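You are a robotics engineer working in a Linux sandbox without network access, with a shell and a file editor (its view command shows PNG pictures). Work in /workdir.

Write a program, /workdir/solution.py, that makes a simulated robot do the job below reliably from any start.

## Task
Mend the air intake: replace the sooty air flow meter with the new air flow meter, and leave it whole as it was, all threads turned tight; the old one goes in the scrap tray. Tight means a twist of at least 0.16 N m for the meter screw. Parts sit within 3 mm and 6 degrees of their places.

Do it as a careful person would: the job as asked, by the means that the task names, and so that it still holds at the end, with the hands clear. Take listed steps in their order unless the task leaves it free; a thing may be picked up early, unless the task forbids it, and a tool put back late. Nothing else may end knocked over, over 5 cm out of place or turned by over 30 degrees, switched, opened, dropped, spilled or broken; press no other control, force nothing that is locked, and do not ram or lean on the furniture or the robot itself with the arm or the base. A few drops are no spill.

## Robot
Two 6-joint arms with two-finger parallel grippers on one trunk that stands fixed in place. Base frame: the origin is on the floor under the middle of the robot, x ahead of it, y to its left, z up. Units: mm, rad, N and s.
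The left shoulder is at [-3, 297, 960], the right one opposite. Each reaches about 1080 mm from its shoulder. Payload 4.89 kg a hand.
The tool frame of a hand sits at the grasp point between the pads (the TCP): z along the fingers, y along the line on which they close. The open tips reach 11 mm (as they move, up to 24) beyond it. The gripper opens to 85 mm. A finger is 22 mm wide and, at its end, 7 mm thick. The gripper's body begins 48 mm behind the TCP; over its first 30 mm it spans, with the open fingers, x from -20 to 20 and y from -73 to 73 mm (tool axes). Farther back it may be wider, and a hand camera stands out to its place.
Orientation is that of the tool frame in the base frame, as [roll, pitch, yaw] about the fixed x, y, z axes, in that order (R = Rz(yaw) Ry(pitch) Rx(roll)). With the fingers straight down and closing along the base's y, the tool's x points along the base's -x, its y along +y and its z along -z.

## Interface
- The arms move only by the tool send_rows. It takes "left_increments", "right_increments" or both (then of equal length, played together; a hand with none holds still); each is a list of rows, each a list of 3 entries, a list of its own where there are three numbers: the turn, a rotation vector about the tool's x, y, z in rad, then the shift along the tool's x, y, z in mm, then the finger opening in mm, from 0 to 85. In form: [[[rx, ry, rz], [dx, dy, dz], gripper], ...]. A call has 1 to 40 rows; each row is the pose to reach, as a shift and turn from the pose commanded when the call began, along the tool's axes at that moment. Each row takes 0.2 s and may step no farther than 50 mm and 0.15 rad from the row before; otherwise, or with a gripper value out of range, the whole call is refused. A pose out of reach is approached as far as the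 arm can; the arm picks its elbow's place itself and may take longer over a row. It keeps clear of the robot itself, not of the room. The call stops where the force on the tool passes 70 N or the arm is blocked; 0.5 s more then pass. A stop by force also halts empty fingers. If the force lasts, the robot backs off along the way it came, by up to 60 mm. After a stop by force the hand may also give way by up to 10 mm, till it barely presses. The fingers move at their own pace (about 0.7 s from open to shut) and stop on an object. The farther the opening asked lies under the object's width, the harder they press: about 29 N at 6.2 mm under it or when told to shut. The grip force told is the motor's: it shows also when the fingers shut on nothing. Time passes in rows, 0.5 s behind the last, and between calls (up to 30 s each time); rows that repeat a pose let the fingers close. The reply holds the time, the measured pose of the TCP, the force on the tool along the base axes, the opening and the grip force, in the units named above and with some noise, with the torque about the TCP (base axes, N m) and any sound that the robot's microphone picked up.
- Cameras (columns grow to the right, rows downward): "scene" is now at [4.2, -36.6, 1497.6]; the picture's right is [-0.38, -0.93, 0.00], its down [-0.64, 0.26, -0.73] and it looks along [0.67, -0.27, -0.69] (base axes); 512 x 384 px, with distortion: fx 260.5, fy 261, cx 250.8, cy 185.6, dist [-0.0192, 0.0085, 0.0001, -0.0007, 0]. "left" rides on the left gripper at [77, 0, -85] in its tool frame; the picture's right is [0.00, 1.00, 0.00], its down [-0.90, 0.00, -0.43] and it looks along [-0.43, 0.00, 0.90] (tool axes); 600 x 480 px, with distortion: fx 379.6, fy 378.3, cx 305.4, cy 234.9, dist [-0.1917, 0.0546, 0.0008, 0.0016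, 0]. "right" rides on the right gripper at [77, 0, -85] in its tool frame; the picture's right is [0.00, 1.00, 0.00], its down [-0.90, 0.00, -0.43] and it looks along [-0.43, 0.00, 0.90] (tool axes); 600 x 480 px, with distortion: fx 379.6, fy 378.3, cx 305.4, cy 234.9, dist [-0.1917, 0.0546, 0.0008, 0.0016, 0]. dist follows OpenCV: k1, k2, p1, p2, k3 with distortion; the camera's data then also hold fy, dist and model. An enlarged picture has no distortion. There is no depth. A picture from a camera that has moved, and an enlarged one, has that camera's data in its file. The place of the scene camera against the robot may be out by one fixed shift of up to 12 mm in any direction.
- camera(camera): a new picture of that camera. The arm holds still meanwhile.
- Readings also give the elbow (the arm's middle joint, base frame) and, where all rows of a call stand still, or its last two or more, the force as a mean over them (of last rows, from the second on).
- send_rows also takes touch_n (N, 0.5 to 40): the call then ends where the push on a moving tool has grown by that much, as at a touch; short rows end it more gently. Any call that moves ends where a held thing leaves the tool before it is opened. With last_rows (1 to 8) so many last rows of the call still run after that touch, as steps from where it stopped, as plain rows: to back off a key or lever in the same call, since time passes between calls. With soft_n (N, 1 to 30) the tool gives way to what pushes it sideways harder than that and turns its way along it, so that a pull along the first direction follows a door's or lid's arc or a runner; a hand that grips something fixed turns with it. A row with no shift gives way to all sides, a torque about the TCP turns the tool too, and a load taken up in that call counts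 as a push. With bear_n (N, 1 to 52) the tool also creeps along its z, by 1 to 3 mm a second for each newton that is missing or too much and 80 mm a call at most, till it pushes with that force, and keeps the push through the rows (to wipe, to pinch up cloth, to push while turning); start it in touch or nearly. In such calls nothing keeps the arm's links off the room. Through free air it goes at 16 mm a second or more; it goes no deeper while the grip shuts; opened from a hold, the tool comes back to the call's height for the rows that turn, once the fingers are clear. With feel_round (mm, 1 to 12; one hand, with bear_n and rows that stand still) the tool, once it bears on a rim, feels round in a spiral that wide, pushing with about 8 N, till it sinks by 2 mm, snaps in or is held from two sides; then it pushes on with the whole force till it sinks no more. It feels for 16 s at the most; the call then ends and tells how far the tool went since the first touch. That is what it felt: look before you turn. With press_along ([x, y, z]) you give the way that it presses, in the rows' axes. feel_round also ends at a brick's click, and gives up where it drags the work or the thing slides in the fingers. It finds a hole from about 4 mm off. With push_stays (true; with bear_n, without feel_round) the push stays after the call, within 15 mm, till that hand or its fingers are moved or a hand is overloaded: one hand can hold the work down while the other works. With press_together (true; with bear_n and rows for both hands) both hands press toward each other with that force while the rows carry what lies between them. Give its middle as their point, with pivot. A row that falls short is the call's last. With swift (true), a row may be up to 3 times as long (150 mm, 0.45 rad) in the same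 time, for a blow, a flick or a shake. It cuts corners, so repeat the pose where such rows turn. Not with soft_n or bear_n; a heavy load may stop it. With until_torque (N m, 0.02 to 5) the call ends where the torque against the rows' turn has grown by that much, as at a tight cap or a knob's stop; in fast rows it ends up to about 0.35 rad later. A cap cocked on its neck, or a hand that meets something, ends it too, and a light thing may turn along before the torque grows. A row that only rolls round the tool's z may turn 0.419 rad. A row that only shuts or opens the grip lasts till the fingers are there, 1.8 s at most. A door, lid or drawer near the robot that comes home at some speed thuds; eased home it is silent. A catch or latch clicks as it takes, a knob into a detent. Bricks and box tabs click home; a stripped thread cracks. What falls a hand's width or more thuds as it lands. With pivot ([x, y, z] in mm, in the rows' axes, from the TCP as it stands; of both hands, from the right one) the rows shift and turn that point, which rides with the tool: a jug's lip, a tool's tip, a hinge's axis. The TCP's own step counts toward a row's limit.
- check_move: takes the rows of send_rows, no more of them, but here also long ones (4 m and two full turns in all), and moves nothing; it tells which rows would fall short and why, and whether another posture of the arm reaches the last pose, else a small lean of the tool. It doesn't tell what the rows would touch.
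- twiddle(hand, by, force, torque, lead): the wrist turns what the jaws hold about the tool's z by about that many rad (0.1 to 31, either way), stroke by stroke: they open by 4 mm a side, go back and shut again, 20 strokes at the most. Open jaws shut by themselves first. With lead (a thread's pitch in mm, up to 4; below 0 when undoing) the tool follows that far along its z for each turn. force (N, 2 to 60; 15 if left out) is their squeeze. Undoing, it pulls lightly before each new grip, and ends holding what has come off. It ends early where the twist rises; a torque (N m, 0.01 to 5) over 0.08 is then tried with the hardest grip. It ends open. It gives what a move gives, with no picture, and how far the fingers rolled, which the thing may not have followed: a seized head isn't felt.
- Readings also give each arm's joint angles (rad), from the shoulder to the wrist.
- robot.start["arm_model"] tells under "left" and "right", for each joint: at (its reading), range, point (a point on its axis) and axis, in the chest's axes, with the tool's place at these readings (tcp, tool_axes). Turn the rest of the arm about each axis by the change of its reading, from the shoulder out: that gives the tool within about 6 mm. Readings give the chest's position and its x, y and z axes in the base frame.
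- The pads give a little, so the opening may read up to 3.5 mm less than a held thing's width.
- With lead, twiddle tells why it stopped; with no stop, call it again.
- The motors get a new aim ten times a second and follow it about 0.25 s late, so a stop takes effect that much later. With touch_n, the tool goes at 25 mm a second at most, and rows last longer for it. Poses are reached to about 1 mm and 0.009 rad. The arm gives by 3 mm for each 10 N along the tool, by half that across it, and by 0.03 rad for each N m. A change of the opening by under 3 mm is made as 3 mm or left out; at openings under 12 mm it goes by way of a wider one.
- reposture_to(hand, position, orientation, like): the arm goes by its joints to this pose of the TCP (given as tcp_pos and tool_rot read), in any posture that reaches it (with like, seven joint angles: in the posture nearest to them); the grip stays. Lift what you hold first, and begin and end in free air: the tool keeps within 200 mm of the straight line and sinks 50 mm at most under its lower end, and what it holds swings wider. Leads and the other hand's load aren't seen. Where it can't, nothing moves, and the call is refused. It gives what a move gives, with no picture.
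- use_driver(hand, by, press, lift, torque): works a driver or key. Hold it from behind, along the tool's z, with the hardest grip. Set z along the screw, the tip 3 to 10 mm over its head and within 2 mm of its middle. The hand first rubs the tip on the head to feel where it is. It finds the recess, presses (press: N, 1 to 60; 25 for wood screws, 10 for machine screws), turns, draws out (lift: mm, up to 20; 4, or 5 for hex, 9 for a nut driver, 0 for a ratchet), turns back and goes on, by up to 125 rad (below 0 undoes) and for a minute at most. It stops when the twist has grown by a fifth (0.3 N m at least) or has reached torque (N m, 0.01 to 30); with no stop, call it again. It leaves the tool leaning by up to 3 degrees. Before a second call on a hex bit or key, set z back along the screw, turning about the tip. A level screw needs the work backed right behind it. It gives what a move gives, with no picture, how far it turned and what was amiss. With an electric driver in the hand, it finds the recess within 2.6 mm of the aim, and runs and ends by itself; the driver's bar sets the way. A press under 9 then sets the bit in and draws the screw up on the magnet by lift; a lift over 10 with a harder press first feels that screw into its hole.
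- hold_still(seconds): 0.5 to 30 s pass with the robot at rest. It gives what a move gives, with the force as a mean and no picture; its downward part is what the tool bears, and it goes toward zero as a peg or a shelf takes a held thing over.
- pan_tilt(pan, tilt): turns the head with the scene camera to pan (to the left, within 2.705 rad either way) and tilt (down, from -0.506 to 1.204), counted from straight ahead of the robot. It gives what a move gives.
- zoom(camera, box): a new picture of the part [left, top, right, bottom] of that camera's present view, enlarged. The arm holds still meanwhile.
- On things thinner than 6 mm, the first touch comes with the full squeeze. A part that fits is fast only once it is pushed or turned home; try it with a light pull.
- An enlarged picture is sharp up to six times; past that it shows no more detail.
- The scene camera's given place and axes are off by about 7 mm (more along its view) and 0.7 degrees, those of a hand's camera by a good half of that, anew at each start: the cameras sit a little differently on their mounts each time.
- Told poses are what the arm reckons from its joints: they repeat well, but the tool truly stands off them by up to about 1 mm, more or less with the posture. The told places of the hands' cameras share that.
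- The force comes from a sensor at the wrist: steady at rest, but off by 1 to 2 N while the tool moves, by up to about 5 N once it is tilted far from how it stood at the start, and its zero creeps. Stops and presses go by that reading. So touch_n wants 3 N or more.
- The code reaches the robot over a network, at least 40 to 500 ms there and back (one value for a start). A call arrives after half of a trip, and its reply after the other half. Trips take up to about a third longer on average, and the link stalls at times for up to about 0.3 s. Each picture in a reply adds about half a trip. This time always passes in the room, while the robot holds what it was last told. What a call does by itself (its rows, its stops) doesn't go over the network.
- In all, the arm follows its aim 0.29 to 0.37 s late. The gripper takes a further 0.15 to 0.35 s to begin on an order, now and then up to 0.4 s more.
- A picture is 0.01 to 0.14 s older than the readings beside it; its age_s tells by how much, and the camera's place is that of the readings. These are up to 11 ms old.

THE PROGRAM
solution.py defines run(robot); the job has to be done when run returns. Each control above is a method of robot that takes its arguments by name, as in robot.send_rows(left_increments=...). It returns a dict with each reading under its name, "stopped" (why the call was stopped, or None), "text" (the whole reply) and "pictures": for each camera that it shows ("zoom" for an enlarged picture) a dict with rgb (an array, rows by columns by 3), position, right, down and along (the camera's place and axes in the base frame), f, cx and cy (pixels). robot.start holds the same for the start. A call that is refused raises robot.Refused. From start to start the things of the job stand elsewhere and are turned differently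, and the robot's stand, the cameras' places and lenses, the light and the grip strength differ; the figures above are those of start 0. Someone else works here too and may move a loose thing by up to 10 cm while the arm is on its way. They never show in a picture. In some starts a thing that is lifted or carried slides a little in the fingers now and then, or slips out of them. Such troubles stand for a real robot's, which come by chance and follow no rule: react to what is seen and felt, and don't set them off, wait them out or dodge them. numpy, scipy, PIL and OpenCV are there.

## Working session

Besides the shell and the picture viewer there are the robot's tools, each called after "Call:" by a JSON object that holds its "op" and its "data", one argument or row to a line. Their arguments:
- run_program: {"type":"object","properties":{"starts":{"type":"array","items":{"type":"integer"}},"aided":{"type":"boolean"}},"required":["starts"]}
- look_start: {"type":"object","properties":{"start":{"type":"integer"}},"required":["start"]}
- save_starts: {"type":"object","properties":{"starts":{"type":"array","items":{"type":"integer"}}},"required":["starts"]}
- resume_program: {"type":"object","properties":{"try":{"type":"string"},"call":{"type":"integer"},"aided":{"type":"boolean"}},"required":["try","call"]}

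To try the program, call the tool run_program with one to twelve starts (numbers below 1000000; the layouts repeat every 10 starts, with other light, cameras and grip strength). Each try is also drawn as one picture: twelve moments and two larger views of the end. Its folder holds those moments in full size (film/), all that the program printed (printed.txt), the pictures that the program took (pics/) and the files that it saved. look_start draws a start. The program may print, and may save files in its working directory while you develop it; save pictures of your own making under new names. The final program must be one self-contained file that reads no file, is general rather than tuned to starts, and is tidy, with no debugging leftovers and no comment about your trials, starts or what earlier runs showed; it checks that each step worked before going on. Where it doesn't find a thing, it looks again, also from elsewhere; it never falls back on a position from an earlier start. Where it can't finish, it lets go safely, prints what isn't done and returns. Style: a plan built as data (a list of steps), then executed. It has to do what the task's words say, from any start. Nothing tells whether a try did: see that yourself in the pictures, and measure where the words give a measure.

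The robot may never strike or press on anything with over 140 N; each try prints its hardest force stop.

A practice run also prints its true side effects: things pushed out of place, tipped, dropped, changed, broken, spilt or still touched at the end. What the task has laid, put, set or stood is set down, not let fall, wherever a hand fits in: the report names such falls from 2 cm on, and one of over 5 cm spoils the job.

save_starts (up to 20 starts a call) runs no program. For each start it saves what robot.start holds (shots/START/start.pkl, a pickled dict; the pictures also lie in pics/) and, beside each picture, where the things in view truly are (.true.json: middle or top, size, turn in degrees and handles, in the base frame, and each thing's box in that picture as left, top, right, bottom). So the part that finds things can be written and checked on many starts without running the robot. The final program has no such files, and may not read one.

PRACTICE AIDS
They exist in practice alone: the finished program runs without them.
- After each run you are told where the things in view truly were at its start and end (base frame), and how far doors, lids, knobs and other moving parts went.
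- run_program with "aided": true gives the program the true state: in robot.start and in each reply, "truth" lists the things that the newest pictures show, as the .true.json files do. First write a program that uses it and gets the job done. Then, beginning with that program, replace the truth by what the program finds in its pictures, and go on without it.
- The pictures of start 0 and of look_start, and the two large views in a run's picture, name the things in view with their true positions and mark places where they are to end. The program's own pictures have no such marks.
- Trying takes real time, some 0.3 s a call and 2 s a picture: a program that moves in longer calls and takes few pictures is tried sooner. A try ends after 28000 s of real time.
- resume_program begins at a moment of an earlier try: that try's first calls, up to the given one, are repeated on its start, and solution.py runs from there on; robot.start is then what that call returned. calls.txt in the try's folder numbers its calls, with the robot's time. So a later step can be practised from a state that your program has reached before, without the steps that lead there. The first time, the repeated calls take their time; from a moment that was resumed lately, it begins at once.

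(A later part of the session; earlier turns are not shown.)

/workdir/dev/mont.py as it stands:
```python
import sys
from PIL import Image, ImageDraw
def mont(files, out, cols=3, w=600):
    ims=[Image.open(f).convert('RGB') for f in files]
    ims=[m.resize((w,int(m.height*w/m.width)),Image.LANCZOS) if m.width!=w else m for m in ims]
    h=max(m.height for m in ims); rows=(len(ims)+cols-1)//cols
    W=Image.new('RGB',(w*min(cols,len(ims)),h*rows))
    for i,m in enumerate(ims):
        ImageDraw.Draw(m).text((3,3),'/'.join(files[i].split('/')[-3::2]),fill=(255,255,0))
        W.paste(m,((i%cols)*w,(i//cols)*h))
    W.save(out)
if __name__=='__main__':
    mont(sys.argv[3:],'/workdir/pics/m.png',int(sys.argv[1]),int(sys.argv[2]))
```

```bash
cd /workdir/dev; cat p20_view.py lib.py ed.py; ls ../runs | tail -20; ls ../runs/051*117* | head -40
```

```text
# ---------------------------------------------------------------- pictures

class View:
    """A picture with its camera. mount (turn, shift in the camera's axes) corrects the told pose."""

    def __init__(self, picture, mount):
        self.rgb = np.ascontiguousarray(picture["rgb"]).astype(np.uint8)
        self.told_p = np.array(picture["position"], float)
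        axes = np.array([picture["right"], picture["down"], picture["along"]], float).T
        self.told_R = Rotation.from_matrix(axes).as_matrix()
        self.focal = np.array([picture["f"], picture.get("fy", picture["f"])], float)
        self.centre = np.array([picture["cx"], picture["cy"]], float)
        dist = picture.get("dist")
        self.dist = np.zeros(5) if dist is None else np.array(dist, float)
        self.size = np.array(self.rgb.shape[1::-1], float)
        self.remount(mount)

    def remount(self, mount):
        self.p = self.told_p + self.told_R @ mount[3:]
        self.R = self.told_R @ turn(mount[:3])

    def project(self, points):
        local = (np.asarray(points, float) - self.p) @ self.R
        depth = np.maximum(local[..., 2], 1.0)
        x, y = local[..., 0] / depth, local[..., 1] / depth
        if self.dist.any():
            k1, k2, p1, p2, k3 = self.dist
            r2 = np.minimum(x * x + y * y, 2.5)
            gain = 1 + r2 * (k1 + r2 * (k2 + r2 * k3))
            x, y = (x * gain + 2 * p1 * x * y + p2 * (r2 + 2 * x * x),
                    y * gain + p1 * (r2 + 2 * y * y) + 2 * p2 * x * y)
        return np.stack([x, y], -1) * self.focal + self.centre

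    def rays(self, pixels):
        pixels = np.asarray(pixels, float)
        xy = (pixels.reshape(-1, 2) - self.centre) / self.focal
        if self.dist.any():
            xy = cv2.undistortPoints(xy[:, None], np.eye(3), self.dist)[:, 0]
        rays = np.c_[xy, np.ones(len(xy))] @ self.R.T
        return (rays / np.linalg.norm(rays, axis=1, keepdims=True)).reshape(pixels.shape[:-1] + (3,))

    def on_level(self, pixels, z):
        rays = self.rays(pixels)
        return self.p + rays * ((z - self.p[2]) / np.minimum(rays[..., 2], -1e-3))[..., None]

    def scale(self, point):
        """Pixels for each mm at that point."""
        return self.focal[0] / max((np.asarray(point) - self.p) @ self.R[:, 2], 1.0)

    def shows(self, points, margin=2.0):
        pixels = self.project(points)
        return np.all((pixels > margin) & (pixels < self.size - 1 - margin), axis=-1)

    def sample(self, image, points):
        """Values of an image of this view at a 2-D array of points in the room."""
        pixels = self.project(points).astype(np.float32)
        return cv2.remap(image, pixels, None, cv2.INTER_LINEAR, borderMode=cv2.BORDER_REPLICATE)

    def logs(self):
        """Logarithms of red, green and blue, so that steps count alike in light and shadow."""
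        return np.log(cv2.GaussianBlur(self.rgb.astype(np.float32), (0, 0), 0.9) + 8.0)


def brightness(view):
    return view.logs.mean(axis=2)


def darkness(view):
    return -brightness(view)


def whiteness(view):
    return view.logs.min(axis=2)


def warmth(view):
    return view.logs[..., 0] - view.logs[..., 2]


def redness(view):
    return view.logs[..., 0] - view.logs[..., 1]


def greenness(view):
    return view.logs[..., 1] - (view.logs[..., 0] + view.logs[..., 2]) / 2


def blackness(view):
    """High on dark, colourless things; the bench stays low even where it lies in shadow."""
    return 5.0 - brightness(view) - 2.0 * warmth(view)


def greyness(view):
    """Like blackness, but high on black things even where they shine."""
    return darkness(view) - 4.0 * warmth(view)


def drabness(view):
    """High on dark, dull things, also against the red tray."""
    return darkness(view) - 2.0 * redness(view)


def level_grid(centre, half, pitch):
    """A square of points on the level of centre; rows run along y, columns along x."""
    steps = np.arange(-half, half + pitch / 2, pitch)
    x, y = np.meshgrid(steps, steps)
    return np.asarray(centre, float) + np.stack([x, y, 0 * x], -1)


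def meet(sightings):
    """The point nearest to the rays (view, pixel), and how far the worst ray misses it."""
    A, b, parts = np.zeros((3, 3)), np.zeros(3), []
    for view, pixel in sightings:
        ray = view.rays(pixel)
        across = np.eye(3) - np.outer(ray, ray)
        A, b = A + across, b + across @ view.p
        parts.append((across, view.p))
    point = np.linalg.lstsq(A, b, rcond=None)[0]
    return point, max(np.linalg.norm(across @ (point - p)) for across, p in parts)


def round_scores(view, image, centre, half, inner, outer):
    """For level points about centre, how far the image within the inner radii stands above all
    four quarters of the band between the outer radii. Returns the points and their scores."""
    pitch = inner[1] / 10
    n = math.ceil(outer[1] / pitch)
    grid = level_grid(centre, half + n * pitch, pitch)
    patch = view.sample(image, grid)
    y, x = np.mgrid[-n:n + 1, -n:n + 1] * pitch
    r = np.hypot(x, y)

    def mean(where):
        return cv2.filter2D(patch, -1, (where / where.sum()).astype(np.float32))[n:-n, n:-n]

    band = (r >= outer[0]) & (r <= outer[1])
    quarters = [mean(band & side) for side in (x > abs(y), x < -abs(y), y > abs(x), y < -abs(x))]
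    scores = mean((r >= inner[0]) & (r <= inner[1])) - (np.max(quarters, axis=0) + np.mean(quarters, axis=0)) / 2
    grid = grid[n:-n, n:-n]
    return grid, np.where(view.shows(grid), scores, -1.0)


def trace_circle(view, image, centre, radius, reach, ridge=False):
    """Fit a level circle, within reach of a guess, to the edge where the image falls outwards,
    or to its ridge. Returns its centre, its radius and the share of the rim that lies on it."""
    angles = np.linspace(0, 2 * math.pi, 72, endpoint=False)
    spokes = np.stack([np.cos(angles), np.sin(angles), 0 * angles], -1)
    centre, share = np.array(centre, float), 0.0
    for span in (reach, max(reach / 2.5, 0.5)):
        steps = radius + np.linspace(-span, span, 41)
        values = view.sample(image, centre + spokes[:, None] * steps[None, :, None])
        values = ndimage.gaussian_filter1d(values, 1.0, axis=1)
        peaks = values - values.min(axis=1, keepdims=True) if ridge else -np.gradient(values, axis=1)
        weight = np.clip(peaks - 0.6 * peaks.max(axis=1, keepdims=True), 0, None) + 1e-12
        weight *= np.abs(np.arange(41) - peaks.argmax(axis=1)[:, None]) <= 10
        rim = spokes[:, :2] * ((weight * steps).sum(axis=1) / weight.sum(axis=1))[:, None]
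        tolerance = max(0.08, 0.5 / view.scale(centre))
        fit = least_squares(lambda x: np.linalg.norm(rim - x[:2], axis=1) - x[2], [0.0, 0.0, radius],
                            loss="cauchy", f_scale=tolerance)
        centre, radius = centre + [fit.x[0], fit.x[1], 0.0], fit.x[2]
        share = np.mean(np.abs(fit.fun) < 2 * tolerance)
    return centre, radius, share


def find_hole(view, guess, radius, reach, contrast=0.3):
    """The middle of a dark round hole on the level of the guess, or None."""
    image = darkness(view)
    grid, scores = round_scores(view, image, guess, reach, (0, 0.9 * radius), (1.1 * radius, 1.4 * radius))
    best = np.unravel_index(scores.argmax(), scores.shape)
    if scores[best] < contrast:
        return None
    centre, found, share = trace_circle(view, image, grid[best], radius, 0.25 * radius)
    return centre if share > 0.6 and abs(found / radius - 1) < 0.12 else None


def fit_mount(sightings, marks, apart):
    """The camera's error on its mount and the places of two level marks, that far apart, from
    sightings (view, number of the mark, pixel). Also returns the misses in mm."""
    spread = np.array([0.005] * 3 + [2.5] * 3)

    def misses(x):
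        a, b = places = x[6:].reshape(2, 3)
        out = [0.1 * x[:6] / spread, [3 * (np.linalg.norm(a - b) - apart), 3 * (a[2] - b[2])]]
        for view, k, pixel in sightings:
            view.remount(x[:6])
            out.append((view.project(places[k]) - pixel) / view.scale(places[k]))
        return np.concatenate(out)

    fit = least_squares(misses, np.r_[np.zeros(6), np.ravel(marks)], x_scale=np.r_[spread, np.ones(6)])
    return fit.x[:6], fit.x[6:].reshape(2, 3), np.abs(misses(fit.x)[8:])
import glob
exec(''.join(open('/workdir/dev/'+f).read() for f in sorted(x.split('/')[-1] for x in glob.glob('/workdir/dev/p[0-9][0-9]_*.py'))))
import pickle, json, time
np.set_printoptions(suppress=True, precision=3, linewidth=160)
def loadpic(path):
    from PIL import Image
    d=json.load(open(path.replace('.png','.json'))); d['rgb']=np.array(Image.open(path).convert('RGB')); return d
def sheet(ims, cols, w=400, out='/workdir/pics/m.png'):
    ims=[cv2.cvtColor(m,cv2.COLOR_GRAY2RGB) if m.ndim==2 else m for m in ims]
    ims=[cv2.resize(m,(w,int(m.shape[0]*w/m.shape[1])),interpolation=cv2.INTER_AREA if m.shape[1]>w else cv2.INTER_CUBIC) for m in ims]
    h=max(m.shape[0] for m in ims); W=np.zeros((h*((len(ims)+cols-1)//cols),w*min(cols,len(ims)),3),np.uint8)
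    for i,m in enumerate(ims): W[(i//cols)*h:(i//cols)*h+m.shape[0],(i%cols)*w:(i%cols+1)*w]=m
    cv2.imwrite(out,W[...,::-1])
def draw(im, view, pts, col=(255,255,0), r=0):
    for q in view.project(np.asarray(pts).reshape(-1,3)):
        if np.all(np.abs(q)<5000): cv2.circle(im,(int(q[0]*8),int(q[1]*8)),max(6,r*8),col,-1 if r==0 else 1,cv2.LINE_AA,3)
def ring(c,r,n=60):
    a=np.linspace(0,2*np.pi,n); return np.asarray(c)+r*np.stack([np.cos(a),np.sin(a),0*a],-1)
def data(s): return pickle.load(open(f'/workdir/runs/014_start{s}/data.pkl','rb'))
def wire(im, view, parts, pose, col=(255,255,0)):
    for part in parts:
        h=cv2.convexHull(np.round(np.clip(view.project(pose(part)),-4000,4000)*8).astype(np.int32)); cv2.polylines(im,[h],True,col,1,cv2.LINE_AA,3)
class NoRobot:
    class Refused(Exception): pass
def thaw(path):
    refs = {}
    def dec(e):
        if e[0] == 'SPY': return NoRobot()
        if e[0] == 'NT': return globals()[e[1]](*[dec(x) for x in e[2]])
        if e[0] == 'REF': return refs[e[1]]
        if e[0] == 'OBJ':
            o = refs[e[2]] = object.__new__(globals()[e[1]])
            for k, v in e[3].items(): o.__dict__[k] = dec(v)
            if e[1] == 'Room': o.__dict__.setdefault('failures', [])
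            return o
        if e[0] == 'D': return {k: dec(v) for k, v in e[1].items()}
        if e[0] == 'L': return [dec(v) for v in e[1]]
        if e[0] == 'T': return tuple(dec(v) for v in e[1])
        return e[1]
    return dec(pickle.load(open('/workdir/runs/'+path,'rb'))[2])
Pose.__repr__ = lambda s: f"P({s.p} y{math.degrees(s.yaw):.1f} t{math.degrees(s.tilt):.1f})"
def handview(job, path, width=85.0):
    d=loadpic('/workdir/runs/'+path); eye=job.sight.eye
    v=View(d, eye.mount); v.load=[]
    if 'right' in path or 'wide' in d:
        tool=Pose(v.told_p, v.told_R) @ eye.in_tool.inverse(); v.hand=hand_parts(tool,width)[:2]
    else: v.hand=[]
    return v
def triples(path='/workdir/dev/triples.pkl'):
    for tag,V,things,P in pickle.load(open(path,'rb')):
        views=[]
        for d in V: v=object.__new__(View); v.__dict__.update(d); views.append(v)
        room=Room()
        for k,(p,R) in things.items(): room.put(k,Pose(p,R),BENCH if k=='bench' else None)
        s=object.__new__(Sight); s.room=room
        yield tag,views,s,Pose(*P)
def sub(f,a,b):
    s=open('/workdir/dev/'+f).read(); assert s.count(a)==1,(f,s.count(a),a); open('/workdir/dev/'+f,'w').write(s.replace(a,b))
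def between(f,a,b,new):
    s=open('/workdir/dev/'+f).read(); i=s.index(a); j=s.index(b,i) if b else len(s); open('/workdir/dev/'+f,'w').write(s[:i]+new+s[j:])
046_start99
047_start200
047_start202
047_start207
048_start202
049_start202
050_start102
050_start107
051_start100
051_start101
051_start103
051_start104
051_start105
051_start106
051_start108
051_start109
051_start110
051_start112
051_start117
051_start118
calls.txt
film
film.png
pics
printed.txt
solution.py
state0.pkl
state1.pkl
state10.pkl
state2.pkl
state3.pkl
state4.pkl
state5.pkl
state6.pkl
state7.pkl
state8.pkl
state9.pkl
```

```bash
cd /workdir/runs; grep -n "==== 9\|==== 10" 051_start117/printed.txt; sed -n '/==== 9 /,$p' 051_start117/printed.txt | cut -c1-230 | head -70
```

```text
127:[ 206  387.0] ==== 9 park the first screw in the new meter
146:[ 241  447.0] ==== 10 park the second screw in the new meter
[ 206  387.0] ==== 9 park the first screw in the new meter
[ 206  387.0]   place_for_load  -> P([555.62 135.81 805.3 ] y30.0 t0.0)  
[ 209  391.0]   see_handle [] -> P([-0.63 -0.35 98.53] y180.0 t179.9)  
[ 212  395.8]   feel [P([556.37 136.57 903.89] y-150.0 t179.8), 6.00, 5.00] -> 0.42 r p=[556.2 136.  904.3] f=[ 0.2  0.9 -1.1] m=[-0.14  0.04  0.01] w=26.9 q5=0.14 
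[ 213  397.5]   grip [0.00] -> 5.50 l p=[552.2 141.5 845.6] f=[ 2.   3.1 -0.2] m=[-0.34  0.   -0.05] w=5.5 q5=-0.78 
[ 214  398.9]     grip [40.90] -> 41.30 r p=[556.  136.9 904.1] f=[ 0.5 -0.1  0.2] m=[0.   0.08 0.01] w=41.3 q5=0.14 
[ 215  400.6]   let_go [] -> None  
[ 215  400.6] pass_driver [None] -> True  
[ 221  410.1] find_near [new meter] -> P([690.61 -45.55 790.3 ] y74.0 t0.0)  
[ 221  410.1]      shares [0.75, 0.68]
[ 227  421.7] see_loose_screw [P([ 883.67 -199.34  835.3 ] y-45.2 t0.0), 0] -> [ 869.94 -178.16  850.3 ]  
[ 230  429.7]   feel [P([ 867.48 -175.68  866.76] y134.8 t180.0), 5.00, 2.00] -> -0.26 r p=[ 867.8 -175.5  866.5] f=[-0.1 -0.1  0.5] m=[ 0.01 -0.01  0.  ] w=20.4 q5=0.92 
[ 231  431.2]   grip [0.00] -> 8.90 r p=[ 867.8 -175.4  866.5] f=[ 0.  -0.4  0.7] m=[0.06 0.   0.  ] w=8.9 q5=0.92 
[ 232  433.9]   feel [P([ 867.62 -175.58  891.65] y134.8 t179.9), 15.00, 2.50] -> 0.55 r p=[ 867.4 -175.4  891.1] f=[ 0.5  0.6 -0.4] m=[-0.1   0.09  0.  ] w=8.9 q5=0.92 
[ 232  433.9] take_screw [P([ 883.67 -199.34  835.3 ] y-45.2 t0.0), 0] -> True  
[ 236  442.1]   feel [P([677.98 -71.48 822.  ] y-106.0 t180.0), 3.00, 1.00] -> -0.20 r p=[678.3 -71.6 821.8] f=[-0.2  0.   0.6] m=[-0.02  0.    0.02] w=8.9 q5=-0.97 
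[ 237  443.4]   grip [20.00] -> 19.70 r p=[678.3 -71.5 821.8] f=[0.5 0.  0. ] m=[0.   0.09 0.01] w=19.7 q5=-0.97 
[ 238  444.9] insert_screw [P([690.61 -45.55 790.3 ] y74.0 t0.0), 0] -> None  
[ 241  447.0] see_loose_screw [P([690.61 -45.55 790.3 ] y74.0 t0.0), 0] -> [678.83 -68.79 805.3 ]  
[ 241  447.0] ==== 10 park the second screw in the new meter
[ 248  454.6] find_near [new meter] -> P([690.76 -45.87 790.3 ] y74.1 t0.0)  
[ 248  454.6]      shares [0.8, 0.7]
[ 251  460.6] see_loose_screw [P([ 883.67 -199.34  835.3 ] y-45.2 t0.0), 1] -> [ 892.72 -223.64  850.3 ]  
[ 254  465.2]   feel [P([ 895.19 -226.12  866.76] y-45.2 t180.0), 5.00, 2.00] -> 0.04 r p=[ 895.1 -226.2  866.8] f=[ 0.1  0.1 -0.5] m=[-0.02  0.03  0.01] w=19.7 q5=-2.28 
[ 255  466.6]   grip [0.00] -> 8.90 r p=[ 895.1 -226.2  866.9] f=[0.1 0.3 0.1] m=[-0.05  0.03  0.02] w=8.9 q5=-2.28 
[ 256  469.3]   feel [P([ 895.15 -226.16  891.8 ] y-45.2 t180.0), 15.00, 2.50] -> -0.20 r p=[ 895.3 -226.   892. ] f=[ 0.5 -0.4  0. ] m=[0.04 0.09 0.  ] w=8.9 q5=-2.28 
[ 256  469.3] take_screw [P([ 883.67 -199.34  835.3 ] y-45.2 t0.0), 1] -> True  
[ 260  481.0]        stop: stopped in row 10 (right hand): the force on the tool changed by as much as was asked; the commanded pose now lies on the row's line, as far along as the tool g
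[ 260  481.0]   feel [P([708.88 -22.44 822.3 ] y74.1 t180.0), 3.00, 1.00] -> 3.00 r p=[708.8 -22.5 825.3] f=[0.4 0.  0.5] m=[0.02 0.04 0.01] w=8.9 q5=2.22 
[ 261  482.3]   grip [20.00] -> 20.40 r p=[708.8 -22.5 825.3] f=[ 0.2 -0.1  0.1] m=[0.   0.04 0.  ] w=20.4 q5=2.22 
[ 262  483.8] insert_screw [P([690.76 -45.87 790.3 ] y74.1 t0.0), 1] -> None  
[ 280  507.6] see_loose_screw [P([690.76 -45.87 790.3 ] y74.1 t0.0), 1] -> None  
park the second screw in the new meter: the screw does not stand in the new meter's ear
[ 282  511.2]   grip [60.00] -> 60.50 r p=[680.8  19.  893.4] f=[ 0.2  0.2 -0.1] m=[-0.04  0.05  0.01] w=60.5 q5=-1.68 
[ 282  511.2] recover [] -> None  
[ 289  518.8] find_near [new meter] -> P([690.72 -45.77 790.3 ] y74.1 t0.0)  
[ 289  518.8]      shares [0.75, 0.73]
[ 307  544.3] see_loose_screw [P([ 883.67 -199.34  835.3 ] y-45.2 t0.0), 1] -> None  
[ 325  565.4] see_loose_screw [P([ 883.67 -199.34  835.3 ] y-45.2 t0.0), 1] -> None  
[ 343  584.9] see_loose_screw [P([690.72 -45.77 790.3 ] y74.1 t0.0), 1] -> None  
park the second screw in the new meter: the screw does not stand in the new meter's ear
[ 344  587.1] recover [] -> None  
[ 351  595.6] find_near [new meter] -> P([690.82 -45.79 790.3 ] y74.1 t0.0)  
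[ 351  595.6]      shares [0.82, 0.75]
[ 369  621.0] see_loose_screw [P([ 883.67 -199.34  835.3 ] y-45.2 t0.0), 1] -> None  
[ 387  643.1] see_loose_screw [P([ 883.67 -199.34  835.3 ] y-45.2 t0.0), 1] -> None  
[ 405  662.5] see_loose_screw [P([690.82 -45.79 790.3 ] y74.1 t0.0), 1] -> None  
park the second screw in the new meter: the screw does not stand in the new meter's ear
[ 406  664.7] recover [] -> None  
[ 413  672.4] find_near [new meter] -> P([690.64 -45.76 790.3 ] y74.1 t0.0)  
[ 413  672.4]      shares [0.65, 0.63]
[ 431  697.9] see_loose_screw [P([ 883.67 -199.34  835.3 ] y-45.2 t0.0), 1] -> None  
[ 449  720.0] see_loose_screw [P([ 883.67 -199.34  835.3 ] y-45.2 t0.0), 1] -> None  
[ 467  739.6] see_loose_screw [P([690.64 -45.76 790.3 ] y74.1 t0.0), 1] -> None  
park the second screw in the new meter: the screw does not stand in the new meter's ear
[ 467  739.6] FAILED park the second screw in the new meter
[ 467  739.6] end
```

```bash
cd /workdir/runs; for d in 043* 046* 047* 050* 051*; do echo -n "$d: "; grep 'feel \[P.*, 3.00, 1.00\]' $d/printed.txt | sed -e 's/.*-> \([-0-9.]*\) .*f=\[\([^]]*\)\].*/\1/' | tr '\n' ' '; echo; done
```

```text
043_start80: 
043_start81: 0.27 0.29 
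043_start82: 1.06 -0.21 
043_start83: 0.13 5.61 0.43 
043_start84: -0.27 0.26 
043_start85: -0.29 -0.11 
043_start86: -0.15 0.07 
043_start87: -0.49 -0.47 
043_start88: 
043_start89: 0.21 -0.08 
046_start90: 
046_start91: 0.01 0.16 
046_start92: 
046_start93: -0.51 0.05 
046_start94: -0.19 -0.25 
046_start95: 1.01 0.45 
046_start96: 7.89 5.19 9.69 5.90 10.20 0.19 -0.04 
046_start97: 
046_start98: 
046_start99: -0.15 0.35 
047_start200: 0.29 0.49 -0.08 0.31 0.00 0.73 
047_start202: 8.71 9.00 3.10 
047_start207: 
050_start102: -0.30 0.50 -0.09 0.42 0.73 -0.49 
050_start107: -0.41 0.12 -0.09 0.20 0.01 -0.10 
051_start100: 0.20 -0.07 -0.10 0.10 0.21 -1.09 
051_start101: -0.00 0.04 -0.00 -0.22 0.62 -0.10 
051_start103: 0.10 0.21 0.31 0.01 -0.48 0.30 
051_start104: 0.52 0.40 -0.17 -0.27 -0.29 0.30 
051_start105: 0.02 0.10 -0.30 -0.19 -0.58 0.41 
051_start106: -0.38 0.20 0.39 -0.39 -0.68 -0.61 
051_start108: 0.39 0.10 -0.20 -0.20 5.62 5.32 5.60 5.61 -0.13 -0.60 
051_start109: -0.09 0.11 0.00 0.23 0.70 0.19 
051_start110: 0.60 0.51 -0.11 0.23 0.51 0.55 
051_start112: -0.61 -0.20 0.50 0.52 -0.72 0.29 
051_start117: -0.20 3.00 
051_start118: 0.20 -0.19 0.00 0.11 -0.19 0.62 
```

```bash
cd /workdir/runs; sed -n '252,264p' 051_start117/calls.txt | cut -c1-260; echo; for d in 047_start202 048_start202 049_start202; do echo == $d; grep -n "screw" $d/printed.txt | cut -c1-200 | tail -14; done; ls 051_start117/film; grep -n "feel\|screw" 046_start96/printed.txt | cut -c1-200 | sed -n '/take_screw/,$p' | head -30
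```

```text
252 460.8 s check_move
253 461.9 s send_rows
254 465.2 s send_rows
255 466.6 s send_rows
256 469.3 s send_rows
257 469.4 s check_move
258 477.3 s send_rows
259 478.4 s send_rows
260 481.0 s send_rows
261 482.3 s send_rows
262 483.8 s send_rows
263 483.9 s check_move
264 490.4 s send_rows

== 047_start202
367:park the second screw in the new meter: the screw does not stand in the new meter's ear
371:[ 786 1095.0] see_screw [P([ 883.53 -198.2   834.01] y-44.9 t0.0), 1] -> None  
372:[ 804 1117.9] see_screw [P([ 883.53 -198.2   834.01] y-44.9 t0.0), 1] -> None  
373:[ 822 1139.3] see_screw [P([749.59  -5.43 789.01] y119.5 t0.0), 1] -> None  
374:park the second screw in the new meter: the screw does not stand in the new meter's ear
378:[ 848 1172.8] see_screw [P([ 883.53 -198.2   834.01] y-44.9 t0.0), 1] -> None  
379:[ 866 1195.6] see_screw [P([ 883.53 -198.2   834.01] y-44.9 t0.0), 1] -> None  
380:[ 884 1217.3] see_screw [P([749.5   -5.2  789.01] y119.7 t0.0), 1] -> None  
381:park the second screw in the new meter: the screw does not stand in the new meter's ear
385:[ 910 1250.5] see_screw [P([ 883.53 -198.2   834.01] y-44.9 t0.0), 1] -> None  
386:[ 928 1273.7] see_screw [P([ 883.53 -198.2   834.01] y-44.9 t0.0), 1] -> None  
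387:[ 946 1293.4] see_screw [P([749.55  -5.27 789.01] y119.5 t0.0), 1] -> None  
388:park the second screw in the new meter: the screw does not stand in the new meter's ear
389:[ 946 1293.4] FAILED park the second screw in the new meter
== 048_start202
1:[ 487  700.4] ==== 10 park the second screw in the new meter
4:[ 503  722.1] see_screw [P([ 883.53 -198.2   834.01] y-44.9 t0.0), 1] -> [ 892.42 -222.39  849.97]  
8:[ 508  737.8] take_screw [P([ 883.53 -198.2   834.01] y-44.9 t0.0), 1] -> True  
9:[ 509  737.8] truth [('meter screw', [757.0, -29.0, 798.0], 0), ('meter screw', [893.0, -222.0, 868.0], 1), ('green screwdriver', [633.0, 224.0, 868.0], 0)] noted P([ 892.04 -221.76  875.39] y-45.0 
12:[ 515  751.7] insert_screw [P([749.49  -5.22 789.01] y119.6 t0.0), 1] -> None  
13:[ 527  764.1] see_screw [P([749.49  -5.22 789.01] y119.6 t0.0), 1] -> [746.95  20.68 804.84]  
== 049_start202
1:[ 487  700.4] ==== 10 park the second screw in the new meter
4:[ 503  722.1] see_screw [P([ 883.53 -198.2   834.01] y-44.9 t0.0), 1] -> [ 892.43 -222.36  849.03]  
8:[ 508  737.8] take_screw [P([ 883.53 -198.2   834.01] y-44.9 t0.0), 1] -> True  
35:[ 517  752.3] insert_screw [P([749.49  -5.32 789.01] y119.6 t0.0), 1] -> None  
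36:[ 529  764.5] see_screw [P([749.49  -5.32 789.01] y119.6 t0.0), 1] -> [747.41  20.29 805.32]  
00_0s.png
01_22s.png
02_68s.png
03_92s.png
04_119s.png
05_163s.png
06_235s.png
07_301s.png
08_379s.png
09_469s.png
10_651s.png
11_740s.png
232:[ 361  574.1] take_screw [[ 798.53 -248.17  850.4 ], 0] -> True  
234:[ 365  581.0]   feel [P([ 628.11 -131.99  822.21] y32.1 t180.0), 3.00, 1.00] -> 7.89 r p=[ 627.9 -132.   830.1] f=[-0.3  0.6  0.8] m=[-0.09 -0.06  0.03] w=8.8 q5=2.84 
236:[ 368  585.1]   feel [P([ 629.13 -131.35  822.21] y32.1 t180.0), 3.00, 1.00] -> 5.19 r p=[ 629.1 -131.2  827.4] f=[-0.4  0.4  0.4] m=[-0.06 -0.06  0.02] w=8.8 q5=2.84 
238:[ 371  588.4]   feel [P([ 627.09 -132.63  822.21] y32.1 t180.0), 3.00, 1.00] -> 9.69 r p=[ 627.4 -132.7  831.9] f=[-1.   0.8  0.7] m=[-0.11 -0.14  0.02] w=8.8 q5=2.84 
240:[ 374  592.1]   feel [P([ 630.14 -130.71  822.21] y32.1 t180.0), 3.00, 1.00] -> 5.90 r p=[ 629.8 -130.3  828.1] f=[-0.7  0.6  0.2] m=[-0.07 -0.12  0.02] w=8.8 q5=2.85 
242:[ 377  595.4]   feel [P([ 626.08 -133.27  822.21] y32.1 t180.0), 3.00, 1.00] -> 10.20 r p=[ 626.2 -133.7  832.4] f=[-0.5  0.4  0.4] m=[-0.04 -0.07  0.01] w=8.8 q5=2.83 
243:[ 378  596.4] insert_screw RAISED the screw does not go into the ear
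244:move the first screw to the new meter: the screw does not go into the ear
245:[ 380  601.7]   feel [P([ 626.25 -133.7   896.3 ] y32.3 t179.8), 35.00, 5.00] -> -0.10 r p=[ 625.9 -133.6  896.4] f=[-0.5  0.5 -0.1] m=[-0.07 -0.08  0.  ] w=8.8 q5=2.83 
249:[ 390  622.6]   feel [P([ 627.37 -131.76  822.21] y32.7 t180.0), 3.00, 1.00] -> 0.19 r p=[ 627.6 -131.7  822.4] f=[-1.  -0.2  0. ] m=[ 0.05 -0.14  0.03] w=8.8 q5=2.83 
251:[ 392  625.3] insert_screw [P([ 599.15 -135.42  790.11] y-164.5 t0.0), 0] -> None  
252:[ 404  639.0] see_screw [P([ 599.15 -135.42  790.11] y-164.5 t0.0), 0] -> [ 623.6 -132.7  806.5]  
253:[ 404  639.0] ==== 10 move the second screw to the new meter
256:[ 417  658.0] see_screw [P([ 812.52 -269.18  835.11] y-45.1 t0.0), 1] -> [ 821.45 -293.73  850.14]  
257:[ 420  668.0]   feel [P([ 823.92 -296.21  866.81] y-45.1 t180.0), 5.00, 2.00] -> 0.39 r p=[ 823.9 -296.3  867.2] f=[-1.  -0.1  0.1] m=[ 0.03 -0.14  0.04] w=19.6 q5=-2.37 
259:[ 422  672.5]   feel [P([ 824.01 -296.15  891.98] y-45.2 t179.9), 15.00, 2.50] -> 0.38 r p=[ 824.3 -296.   891.6] f=[-0.7  0.1 -0.6] m=[ 0.01 -0.11  0.  ] w=8.8 q5=-2.37 
260:[ 422  672.5] take_screw [[ 821.45 -293.73  850.14], 1] -> True  
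262:[ 426  682.0]   feel [P([ 568.48 -134.37  822.67] y-160.2 t180.0), 3.00, 1.00] -> -0.04 r p=[ 568.5 -134.8  822.6] f=[-1.2  0.8  1.1] m=[-0.11 -0.17  0.03] w=8.8 q5=-0.07 
264:[ 428  685.0] insert_screw [P([ 598.13 -135.39  790.11] y-160.2 t0.0), 1] -> None  
265:[ 440  698.7] see_screw [P([ 598.13 -135.39  790.11] y-160.2 t0.0), 1] -> [ 571.51 -133.77  804.04]  
270:[ 447  712.5]   feel [P([ 806.31 -275.36  868.97] y44.9 t150.0), 6.00, 5.00] -> -0.19 r p=[ 806.2 -275.6  868.6] f=[0.1 1.9 2.3] m=[-0.33  0.08 -0.11] w=42.4 q5=2.31 
274:[ 449  719.0] feel [P([ 806.23 -275.45  953.81] y44.9 t149.8), 30.00, 5.00] -> -1.79 r p=[ 806.  -276.1  955.6] f=[0.2 1.9 1. ] m=[-0.28  0.06 -0.14] w=28.0 q5=2.31 
280:[ 458  734.4] feel [P([ 945.89 -485.49  779.78] y180.0 t141.7), 5.00, 2.50] -> 10.32 r p=[ 945.9 -485.4  790.1] f=[1.2 1.7 1.7] m=[-0.17  0.32 -0.25] w=28.0 q5=-0.22 
291:[ 474  757.9]   feel [P([ 600.65 -142.11  816.29] y-160.0 t180.0), 6.00, 5.00] -> 0.01 r p=[ 600.7 -142.   816.3] f=[-0.7 -0.2 -0.1] m=[ 0.02 -0.12  0.02] w=53.6 q5=-0.10 
294:[ 476  764.4] feel [P([ 600.67 -142.06  901.3 ] y-159.9 t179.9), 15.00, 5.00] -> 0.40 r p=[ 600.1 -141.9  900.9] f=[-1.3  0.2 -0.7] m=[-0.03 -0.18  0.  ] w=40.0 q5=-0.10 
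295:[ 479  773.8] feel [P([ 817.41 -264.18  891.3 ] y-45.1 t180.0), 6.00, 2.00] -> 0.40 r p=[ 817.3 -264.3  891.7] f=[-1.   0.2  0. ] m=[-0.02 -0.16  0.02] w=40.0 q5=-2.33 
297:[ 480  778.6] feel [P([ 817.41 -264.18  852.3 ] y-45.1 t180.0), 35.00, 2.00] -> 9.30 r p=[ 818.  -264.   861.6] f=[-3.2 -0.5 18.7] m=[0.01 0.18 0.06] w=40.0 q5=-2.33 
301:[ 486  791.5] feel [P([ 812.52 -269.18  862.74] y-168.7 t180.0), 6.00, 4.00] -> 14.26 r p=[ 813.1 -269.6  877. ] f=[-0.8  0.5  1.4] m=[-0.05 -0.1   0.03] w=0.0 q5=-0.18 
303:[ 495  806.9] see_screw [P([ 812.52 -269.18  835.11] y-45.1 t0.0), 0] -> [ 798.29 -247.79  850.77]  
304:[ 501  814.1] see_screw [P([ 812.52 -269.18  835.11] y-45.1 t0.0), 1] -> [ 821.49 -293.87  849.89]  
```

```bash
cd /workdir/runs; sed -n '/==== 9 /,$p' 047_start202/printed.txt | cut -c1-220 | head -50; cat 049_start202/printed.txt | cut -c1-260; cat ../dev/x_screwslip.py
```

```text
[ 307  487.6] ==== 9 park the first screw in the new meter
[ 307  487.6]   place_for_load  -> P([631.9  224.15 804.01] y-15.0 t0.0)  
[ 311  493.1]   see_handle [] -> P([-0.77  0.2  98.88] y-120.0 t179.9)  
[ 314  498.3]   feel [P([631.69 223.71 902.54] y-135.0 t179.9), 6.00, 5.00] -> -0.24 r p=[632.  223.6 902.3] f=[ 0.3 -0.3 -0.2] m=[0.07 0.04 0.01] w=26.7 q5=-0.10 
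[ 315  500.0]   grip [0.00] -> 5.60 l p=[626.8 230.6 844.2] f=[-1.1  0.1  2.2] m=[ 0.1   0.1  -0.23] w=5.6 q5=-0.62 
[ 316  501.5]     grip [40.70] -> 40.30 r p=[632.3 223.9 902.5] f=[ 0.3 -0.6  0.3] m=[0.11 0.06 0.01] w=40.3 q5=-0.10 
[ 317  503.2]   let_go [] -> None  
[ 317  503.2] pass_driver [None] -> True  
[ 323  513.0] find_near [new meter] -> P([749.41  -4.63 789.01] y120.3 t0.0)  
[ 323  513.0]      shares [0.82, 0.86]
[ 335  525.7] see_screw [P([ 883.53 -198.2   834.01] y-44.9 t0.0), 0] -> [ 869.32 -176.84  850.61]  
[ 338  532.7]   feel [P([ 866.84 -174.37  867.28] y135.1 t180.0), 5.00, 2.00] -> -0.07 r p=[ 866.7 -174.6  867.2] f=[-0.3 -0.4  0.1] m=[ 0.07 -0.02  0.  ] w=20.5 q5=0.92 
[ 339  534.2]   grip [0.00] -> 8.90 r p=[ 866.7 -174.6  867.2] f=[ 1.1 -0.3  0. ] m=[ 0.01  0.05 -0.01] w=8.9 q5=0.92 
[ 340  535.9]        stop: stopped in row 5 (right hand): the force on the tool changed by as much as was asked; the commanded pose now lies on the row's line, as far along as the tool go
[ 340  535.9]   feel [P([ 866.78 -174.47  892.24] y135.0 t180.0), 15.00, 2.50] -> 25.04 r p=[ 866.8 -174.7  867.2] f=[-1.6 -0.5  0.3] m=[ 0.02  0.1  -0.01] w=8.9 q5=0.92 
[ 341  537.2]   grip [20.00] -> 19.50 r p=[ 866.8 -174.6  867.3] f=[ 0.5  0.  -0.2] m=[ 0.02  0.06 -0.01] w=19.5 q5=0.92 
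[ 342  538.8] take_screw [P([ 883.53 -198.2   834.01] y-44.9 t0.0), 0] -> False  
[ 344  539.9]   check_move False P([601.61 251.28 994.55] y138.4 t144.0) right hand would fall short: row 6 (row 6: the arm would meet the other arm; short by 23.0 mm and 0.035 rad; no clear posture reaches the last pose
[ 345  539.9]   check_move False P([601.61 251.28 994.55] y138.4 t144.0) right hand would fall short: row 7, 8 (row 7: the arm would meet the other arm; short by 23.0 mm and 0.035 rad; no clear posture reaches the last p
[ 346  539.9]   check_move False P([601.61 251.28 994.55] y138.4 t144.0) right hand would fall short: row 7, 8 (row 7: the arm would meet the other arm; short by 22.0 mm and 0.035 rad; no clear posture reaches the last p
[ 347  539.9]   check_move False P([601.61 251.28 994.55] y138.4 t144.0) right hand would fall short: row 8, 9 (row 8: the arm would meet the other arm; short by 25.0 mm and 0.035 rad; no clear posture reaches the last p
[ 348  539.9]   check_move False P([601.61 251.28 994.55] y138.4 t144.0) right hand would fall short: row 8, 9 (row 8: the arm would meet the other arm; short by 28.0 mm and 0.035 rad; no clear posture reaches the last p
[ 349  539.9]   check_move False P([601.61 251.28 994.55] y138.4 t144.0) right hand would fall short: row 10, 11 (row 10: the arm would meet the other arm; short by 26.0 mm and 0.122 rad; no clear posture reaches the las
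[ 350  539.9]   check_move False P([601.61 251.28 994.55] y138.4 t144.0) right hand would fall short: row 10, 11 (row 10: the arm would meet the other arm; short by 26.0 mm and 0.122 rad; no clear posture reaches the las
[ 351  539.9]   check_move False P([601.61 251.28 994.55] y138.4 t144.0) right hand would fall short: row 11, 12 (row 11: the arm would meet the other arm; short by 29.0 mm and 0.14 rad; no clear posture reaches the last
[ 352  539.9]   check_move False P([601.61 251.28 994.55] y138.4 t144.0) right hand would fall short: row 11, 12 (row 11: the arm would meet the other arm; short by 28.0 mm and 0.14 rad; no clear posture reaches the last
[ 353  539.9]   check_move False P([601.61 251.28 994.55] y138.4 t144.0) right hand would fall short: row 6 (row 6: the arm would meet the other arm; short by 23.0 mm and 0.035 rad; no clear posture reaches the last pose
[ 354  539.9]   check_move False P([601.61 251.28 994.55] y138.4 t144.0) right hand would fall short: row 7, 8 (row 7: the arm would meet the other arm; short by 23.0 mm and 0.035 rad; no clear posture reaches the last p
[ 355  539.9]   check_move False P([601.61 251.28 994.55] y138.4 t144.0) right hand would fall short: row 7, 8 (row 7: the arm would meet the other arm; short by 22.0 mm and 0.035 rad; no clear posture reaches the last p
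[ 356  539.9]   check_move False P([601.61 251.28 994.55] y138.4 t144.0) right hand would fall short: row 8, 9 (row 8: the arm would meet the other arm; short by 25.0 mm and 0.035 rad; no clear posture reaches the last p
[ 357  539.9]   check_move False P([601.61 251.28 994.55] y138.4 t144.0) right hand would fall short: row 8, 9 (row 8: the arm would meet the other arm; short by 28.0 mm and 0.035 rad; no clear posture reaches the last p
[ 358  539.9]   check_move False P([601.61 251.28 994.55] y138.4 t144.0) right hand would fall short: row 10, 11 (row 10: the arm would meet the other arm; short by 26.0 mm and 0.122 rad; no clear posture reaches the las
[ 359  539.9]   check_move False P([601.61 251.28 994.55] y138.4 t144.0) right hand would fall short: row 10, 11 (row 10: the arm would meet the other arm; short by 26.0 mm and 0.122 rad; no clear posture reaches the las
[ 360  539.9]   check_move False P([601.61 251.28 994.55] y138.4 t144.0) right hand would fall short: row 11, 12 (row 11: the arm would meet the other arm; short by 29.0 mm and 0.14 rad; no clear posture reaches the last
[ 361  539.9]   check_move False P([601.61 251.28 994.55] y138.4 t144.0) right hand would fall short: row 11, 12 (row 11: the arm would meet the other arm; short by 28.0 mm and 0.14 rad; no clear posture reaches the last
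[ 365  549.8]   check_move False P([592.11 232.33 994.55] y168.4 t144.0) right hand would fall short: row 8 (row 8: the arm would meet the other arm; short by 7.0 mm and 0.244 rad; no clear posture reaches the last pose 
[ 366  549.8]   check_move False P([592.11 232.33 994.55] y168.4 t144.0) right hand would fall short: row 9, 10 (row 9: the arm would meet the other arm; short by 7.0 mm and 0.244 rad; no clear posture reaches the last p
[ 367  549.8]   check_move False P([592.11 232.33 994.55] y168.4 t144.0) right hand would fall short: row 9, 10 (row 9: the arm would meet the other arm; short by 7.0 mm and 0.244 rad; no clear posture reaches the last p
[ 368  549.8]   check_move False P([592.11 232.33 994.55] y168.4 t144.0) right hand would fall short: row 9, 10 (row 9: the arm would meet the other arm; short by 6.0 mm and 0.244 rad; no clear posture reaches the last p
[ 369  549.8]   check_move False P([592.11 232.33 994.55] y168.4 t144.0) right hand would fall short: row 9, 10 (row 9: the arm would meet the other arm; short by 4.0 mm and 0.157 rad; no clear posture reaches the last p
[ 370  549.8]   check_move False P([592.11 232.33 994.55] y168.4 t144.0) right hand would fall short: row 10, 11 (row 10: the arm would meet the other arm; short by 30.0 mm and 0.209 rad; no clear posture reaches the las
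[ 371  549.8]   check_move False P([592.11 232.33 994.55] y168.4 t144.0) right hand would fall short: row 10, 11 (row 10: the arm would meet the other arm; short by 28.0 mm and 0.209 rad; no clear posture reaches the las
[ 372  549.8]   check_move False P([592.11 232.33 994.55] y168.4 t144.0) right hand would fall short: row 10, 11 (row 10: the arm would meet the other arm; short by 28.0 mm and 0.227 rad; no clear posture reaches the las
[ 373  549.8]   check_move False P([592.11 232.33 994.55] y168.4 t144.0) right hand would fall short: row 10, 11 (row 10: the arm would meet the other arm; short by 20.0 mm and 0.175 rad; no clear posture reaches the las
[ 374  549.8]   check_move False P([592.11 232.33 994.55] y168.4 t144.0) right hand would fall short: row 8 (row 8: the arm would meet the other arm; short by 7.0 mm and 0.244 rad; no clear posture reaches the last pose 
[ 375  549.8]   check_move False P([592.11 232.33 994.55] y168.4 t144.0) right hand would fall short: row 9, 10 (row 9: the arm would meet the other arm; short by 7.0 mm and 0.244 rad; no clear posture reaches the last p
[ 376  549.8]   check_move False P([592.11 232.33 994.55] y168.4 t144.0) right hand would fall short: row 9, 10 (row 9: the arm would meet the other arm; short by 7.0 mm and 0.244 rad; no clear posture reaches the last p
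[ 377  549.8]   check_move False P([592.11 232.33 994.55] y168.4 t144.0) right hand would fall short: row 9, 10 (row 9: the arm would meet the other arm; short by 6.0 mm and 0.244 rad; no clear posture reaches the last p
[ 378  549.8]   check_move False P([592.11 232.33 994.55] y168.4 t144.0) right hand would fall short: row 9, 10 (row 9: the arm would meet the other arm; short by 4.0 mm and 0.157 rad; no clear posture reaches the last p
[ 379  549.8]   check_move False P([592.11 232.33 994.55] y168.4 t144.0) right hand would fall short: row 10, 11 (row 10: the arm would meet the other arm; short by 30.0 mm and 0.209 rad; no clear posture reaches the las
[ 487  700.4] ==== 10 park the second screw in the new meter
[ 494  710.8] find_near [new meter] -> P([749.49  -5.32 789.01] y119.6 t0.0)  
[ 494  710.8]      shares [0.84, 0.77]
[ 503  722.1] see_screw [P([ 883.53 -198.2   834.01] y-44.9 t0.0), 1] -> [ 892.43 -222.36  849.03]  
[ 506  733.5]   feel [P([ 894.91 -224.83  865.69] y-44.9 t180.0), 5.00, 2.00] -> 0.01 r p=[ 895.1 -224.6  865.7] f=[0.  0.1 0.5] m=[0.01 0.01 0.  ] w=20.5 q5=-2.28 
[ 507  735.1]   grip [0.00] -> 8.90 r p=[ 895.  -224.6  865.7] f=[-0.3 -0.2  0.2] m=[ 0.06 -0.03  0.  ] w=8.9 q5=-2.28 
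[ 508  737.8]   feel [P([ 894.97 -224.73  890.69] y-45.0 t179.9), 15.00, 2.50] -> 0.29 r p=[ 895.  -224.7  890.4] f=[ 0.5 -0.1 -0.1] m=[ 0.03  0.07 -0.02] w=8.9 q5=-2.28 
[ 508  737.8] take_screw [P([ 883.53 -198.2   834.01] y-44.9 t0.0), 1] -> True  
[ 509  737.8]   before truth [([757.0, -29.0, 798.0], 0, 60.0), ([893.0, -222.0, 867.0], 1, 163.0)] noted P([ 892.58 -222.2   873.73] y-45.0 t0.2) r p=[ 895.  -224.7  890.4] f=[ 0.5 -0.1 -0.1] m=[ 0.03  0.07 -0.02] w=8.9 q5=-2.28 None
[ 510  737.8]   way [P([ 894.97 -224.72  939.01] y-45.0 t179.9), P([745.47  24.   939.01] y119.6 t180.0), P([745.47  24.   846.18] y119.6 t180.0)]
[ 512  745.3]   clock: 745.3
left_tcp_pos: [627.0, 230.9, 843.9]
left_tool_rot: [3.133, 1.127, 2.351]
left_contact_force: [0.2, 1.9, 1.9]
left_moment: [0.04, 0.16, -0.22]
left_width: 5.6
left_finger_force: 39.1
left_joint angles: [-0.244, 0.771, 0.0, 2.3, 3.901, 0.689, -0.62]
left_elbow: [349.0, 485.0, 1265.0]
right_tcp_pos: [744.8, 23.1, 845.9]
right_tool_rot: [-3.14, 0.003, 2.093]
right_contact_force: [0.0, 0.2, 0.2]
right_moment: [-0.01, 0.0, 0.0]
right_width: 8.9
right_finger_force: 41.3
right_joint angles: [0.41, 0.913, 0.0, 1.002, 1.913, 1.574, 1.459]
right_elbow: [365.1, -279.1, 1219.8]
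right joints allow a turn about the tool's z of: [1.571, -4.363]
chest position: [-0.1, 0.1, 960.2]
chest axes: [[1.0, 0.0, 0.0001], [0.0, 1.0, 0.0], [-0.0001, 0.0, 1.0]]
head pan, tilt: [-0.433, 0.712]
[ 513  745.3]   after truth [([757.0, -29.0, 798.0], 0, 60.0), ([747.0, 21.0, 822.0], 1, -32.0)] noted P([746.54  20.03 829.24] y119.9 t0.2) r p=[744.8  23.1 845.9] f=[0.  0.2 0.2] m=[-0.01  0.    0.  ] w=8.9 q5=1.46 None
[ 515  749.4]   feel [P([745.47  24.   821.18] y119.6 t180.0), 3.00, 1.00] -> -0.39 r p=[745.7  24.  820.8] f=[0.1 0.6 0.2] m=[-0.06  0.02  0.  ] w=8.9 q5=1.47 
[ 516  750.7]   grip [20.00] -> 20.50 r p=[745.7  24.  820.7] f=[0.4 0.8 0.2] m=[-0.08  0.07  0.  ] w=20.5 q5=1.47 
[ 517  752.3] insert_screw [P([749.49  -5.32 789.01] y119.6 t0.0), 1] -> None  
[ 529  764.5] see_screw [P([749.49  -5.32 789.01] y119.6 t0.0), 1] -> [747.41  20.29 805.32]  
[ 529  764.5] end

PAD = 0
_travel = Room.travel
def shot(arm, tag):
    JOB.sight.eye.look((arm.tool @ arm.load.in_hand)(-5.0 * UP), 22.0)
    say(tag, 'truth', [(t.get('centre'), t.get('tilt'), t.get('yaw')) for t in DEV['reply'].get('truth', []) if 'screw' in t['name'] and 'meter' in t['name']], 'noted', arm.tool @ arm.load.in_hand, armstate(arm), DEV['reply'].get('right_finger_force'))
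def travel_(s, arm, goal, opening=None):
    if arm.load and arm.load.name == 'screw':
        shot(arm, 'before')
        say('way', s.way_to(arm, goal))
        _travel(s, arm, goal, opening)
        say(DEV['reply']['text'][:900])
        shot(arm, 'after')
    else: _travel(s, arm, goal, opening)
Room.travel = travel_
_ms = Job.move_screw
def ms(s, *a):
    global JOB; JOB = s
    return _ms(s, *a)
PLAN[10] = (PLAN[10][0], ms) + PLAN[10][2:]
```

```bash
cd /workdir/runs; sed -n '/==== 10 /,$p' 047_start202/printed.txt | grep -v check_move | cut -c1-220 | head -24; ls 049_start202/pics | tail -30; python3 ../dev/pic_at.py 049_start202 509 513; cat ../dev/pic_at.py
```

```text
[ 487  700.1] ==== 10 park the second screw in the new meter
[ 494  710.8] find_near [new meter] -> P([749.52  -5.37 789.01] y119.7 t0.0)  
[ 494  710.8]      shares [0.84, 0.8]
[ 503  722.1] see_screw [P([ 883.53 -198.2   834.01] y-44.9 t0.0), 1] -> [ 892.57 -222.43  850.43]  
[ 506  733.5]   feel [P([ 895.05 -224.91  867.1 ] y-44.9 t180.0), 5.00, 2.00] -> 0.50 r p=[ 894.9 -225.   867.6] f=[ 0.  -0.1  0.7] m=[ 0.03 -0.01  0.  ] w=20.5 q5=-2.29 
[ 507  735.1]   grip [0.00] -> 9.20 r p=[ 894.9 -224.9  867.6] f=[-0.2  0.   0.6] m=[ 0.04 -0.02  0.01] w=9.2 q5=-2.29 
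[ 508  737.8]   feel [P([ 894.98 -224.92  892.32] y-44.9 t179.9), 15.00, 2.50] -> -0.08 r p=[ 895.1 -224.6  892.4] f=[0.4 0.1 0. ] m=[ 0.    0.06 -0.03] w=9.2 q5=-2.29 
[ 508  737.8] take_screw [P([ 883.53 -198.2   834.01] y-44.9 t0.0), 1] -> True  
[ 510  744.9] insert_screw RAISED the screw slipped out of the fingers
park the second screw in the new meter: the screw slipped out of the fingers
[ 512  748.8]        SOUND: heard: thud
[ 512  748.8]   grip [14.00] -> 13.90 r p=[746.   24.  846.6] f=[-0.1  0.9  0.1] m=[-0.1   0.   -0.01] w=13.9 q5=1.46 
[ 513  750.6]   grip [60.00] -> 59.70 r p=[746.   24.1 846.5] f=[0.  1.  0.1] m=[-0.12  0.02 -0.01] w=59.7 q5=1.46 
[ 513  750.6] recover [] -> None  
[ 520  758.9] find_near [new meter] -> P([749.42  -5.32 789.01] y119.5 t0.0)  
[ 520  758.9]      shares [0.86, 0.75]
[ 538  781.6] see_screw [P([ 883.53 -198.2   834.01] y-44.9 t0.0), 1] -> None  
[ 556  804.5] see_screw [P([ 883.53 -198.2   834.01] y-44.9 t0.0), 1] -> None  
[ 574  826.1] see_screw [P([749.42  -5.32 789.01] y119.5 t0.0), 1] -> None  
park the second screw in the new meter: the screw does not stand in the new meter's ear
[ 575  828.6] recover [] -> None  
[ 582  836.9] find_near [new meter] -> P([749.48  -5.27 789.01] y119.4 t0.0)  
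[ 582  836.9]      shares [0.85, 0.71]
[ 600  859.8] see_screw [P([ 883.53 -198.2   834.01] y-44.9 t0.0), 1] -> None  
537_zoom.json
537_zoom.png
541_zoom.json
541_zoom.png
544_zoom.json
544_zoom.png
547_zoom.json
547_zoom.png
550_zoom.json
550_zoom.png
553_zoom.json
553_zoom.png
560_zoom.json
560_zoom.png
564_zoom.json
564_zoom.png
571_zoom.json
571_zoom.png
574_zoom.json
574_zoom.png
577_zoom.json
577_zoom.png
580_zoom.json
580_zoom.png

"""pic_at.py run lo hi ... : picture files taken between these call numbers"""
import sys,glob,re
run=sys.argv[1]; r=list(map(int,sys.argv[2:]))
calls=[(int(l.split()[0]),l.split()[3]) for l in open(f'/workdir/runs/{run}/calls.txt') if l.split()[0].isdigit()]
shots=[n for n,name in calls if name in('zoom','camera')]
files=[f for f in sorted(glob.glob(f'/workdir/runs/{run}/pics/*.png'),key=lambda f:int(f.split('/')[-1].split('_')[0])) if '/000_' not in f]
if len(shots)!=len(files): print('mismatch',len(shots),len(files),file=sys.stderr)
print(' '.join(f for n,f in zip(shots,files) if any(a<=n<=b for a,b in zip(r[::2],r[1::2]))))mismatch 109 12
```

```bash
cd /workdir/runs; ls 049_start202/pics/*.png; python3 ../dev/mont.py 2 600 049_start202/pics/553_zoom.png 049_start202/pics/560_zoom.png
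```

```text
049_start202/pics/537_zoom.png
049_start202/pics/541_zoom.png
049_start202/pics/544_zoom.png
049_start202/pics/547_zoom.png
049_start202/pics/550_zoom.png
049_start202/pics/553_zoom.png
049_start202/pics/560_zoom.png
049_start202/pics/564_zoom.png
049_start202/pics/571_zoom.png
049_start202/pics/574_zoom.png
049_start202/pics/577_zoom.png
049_start202/pics/580_zoom.png
```

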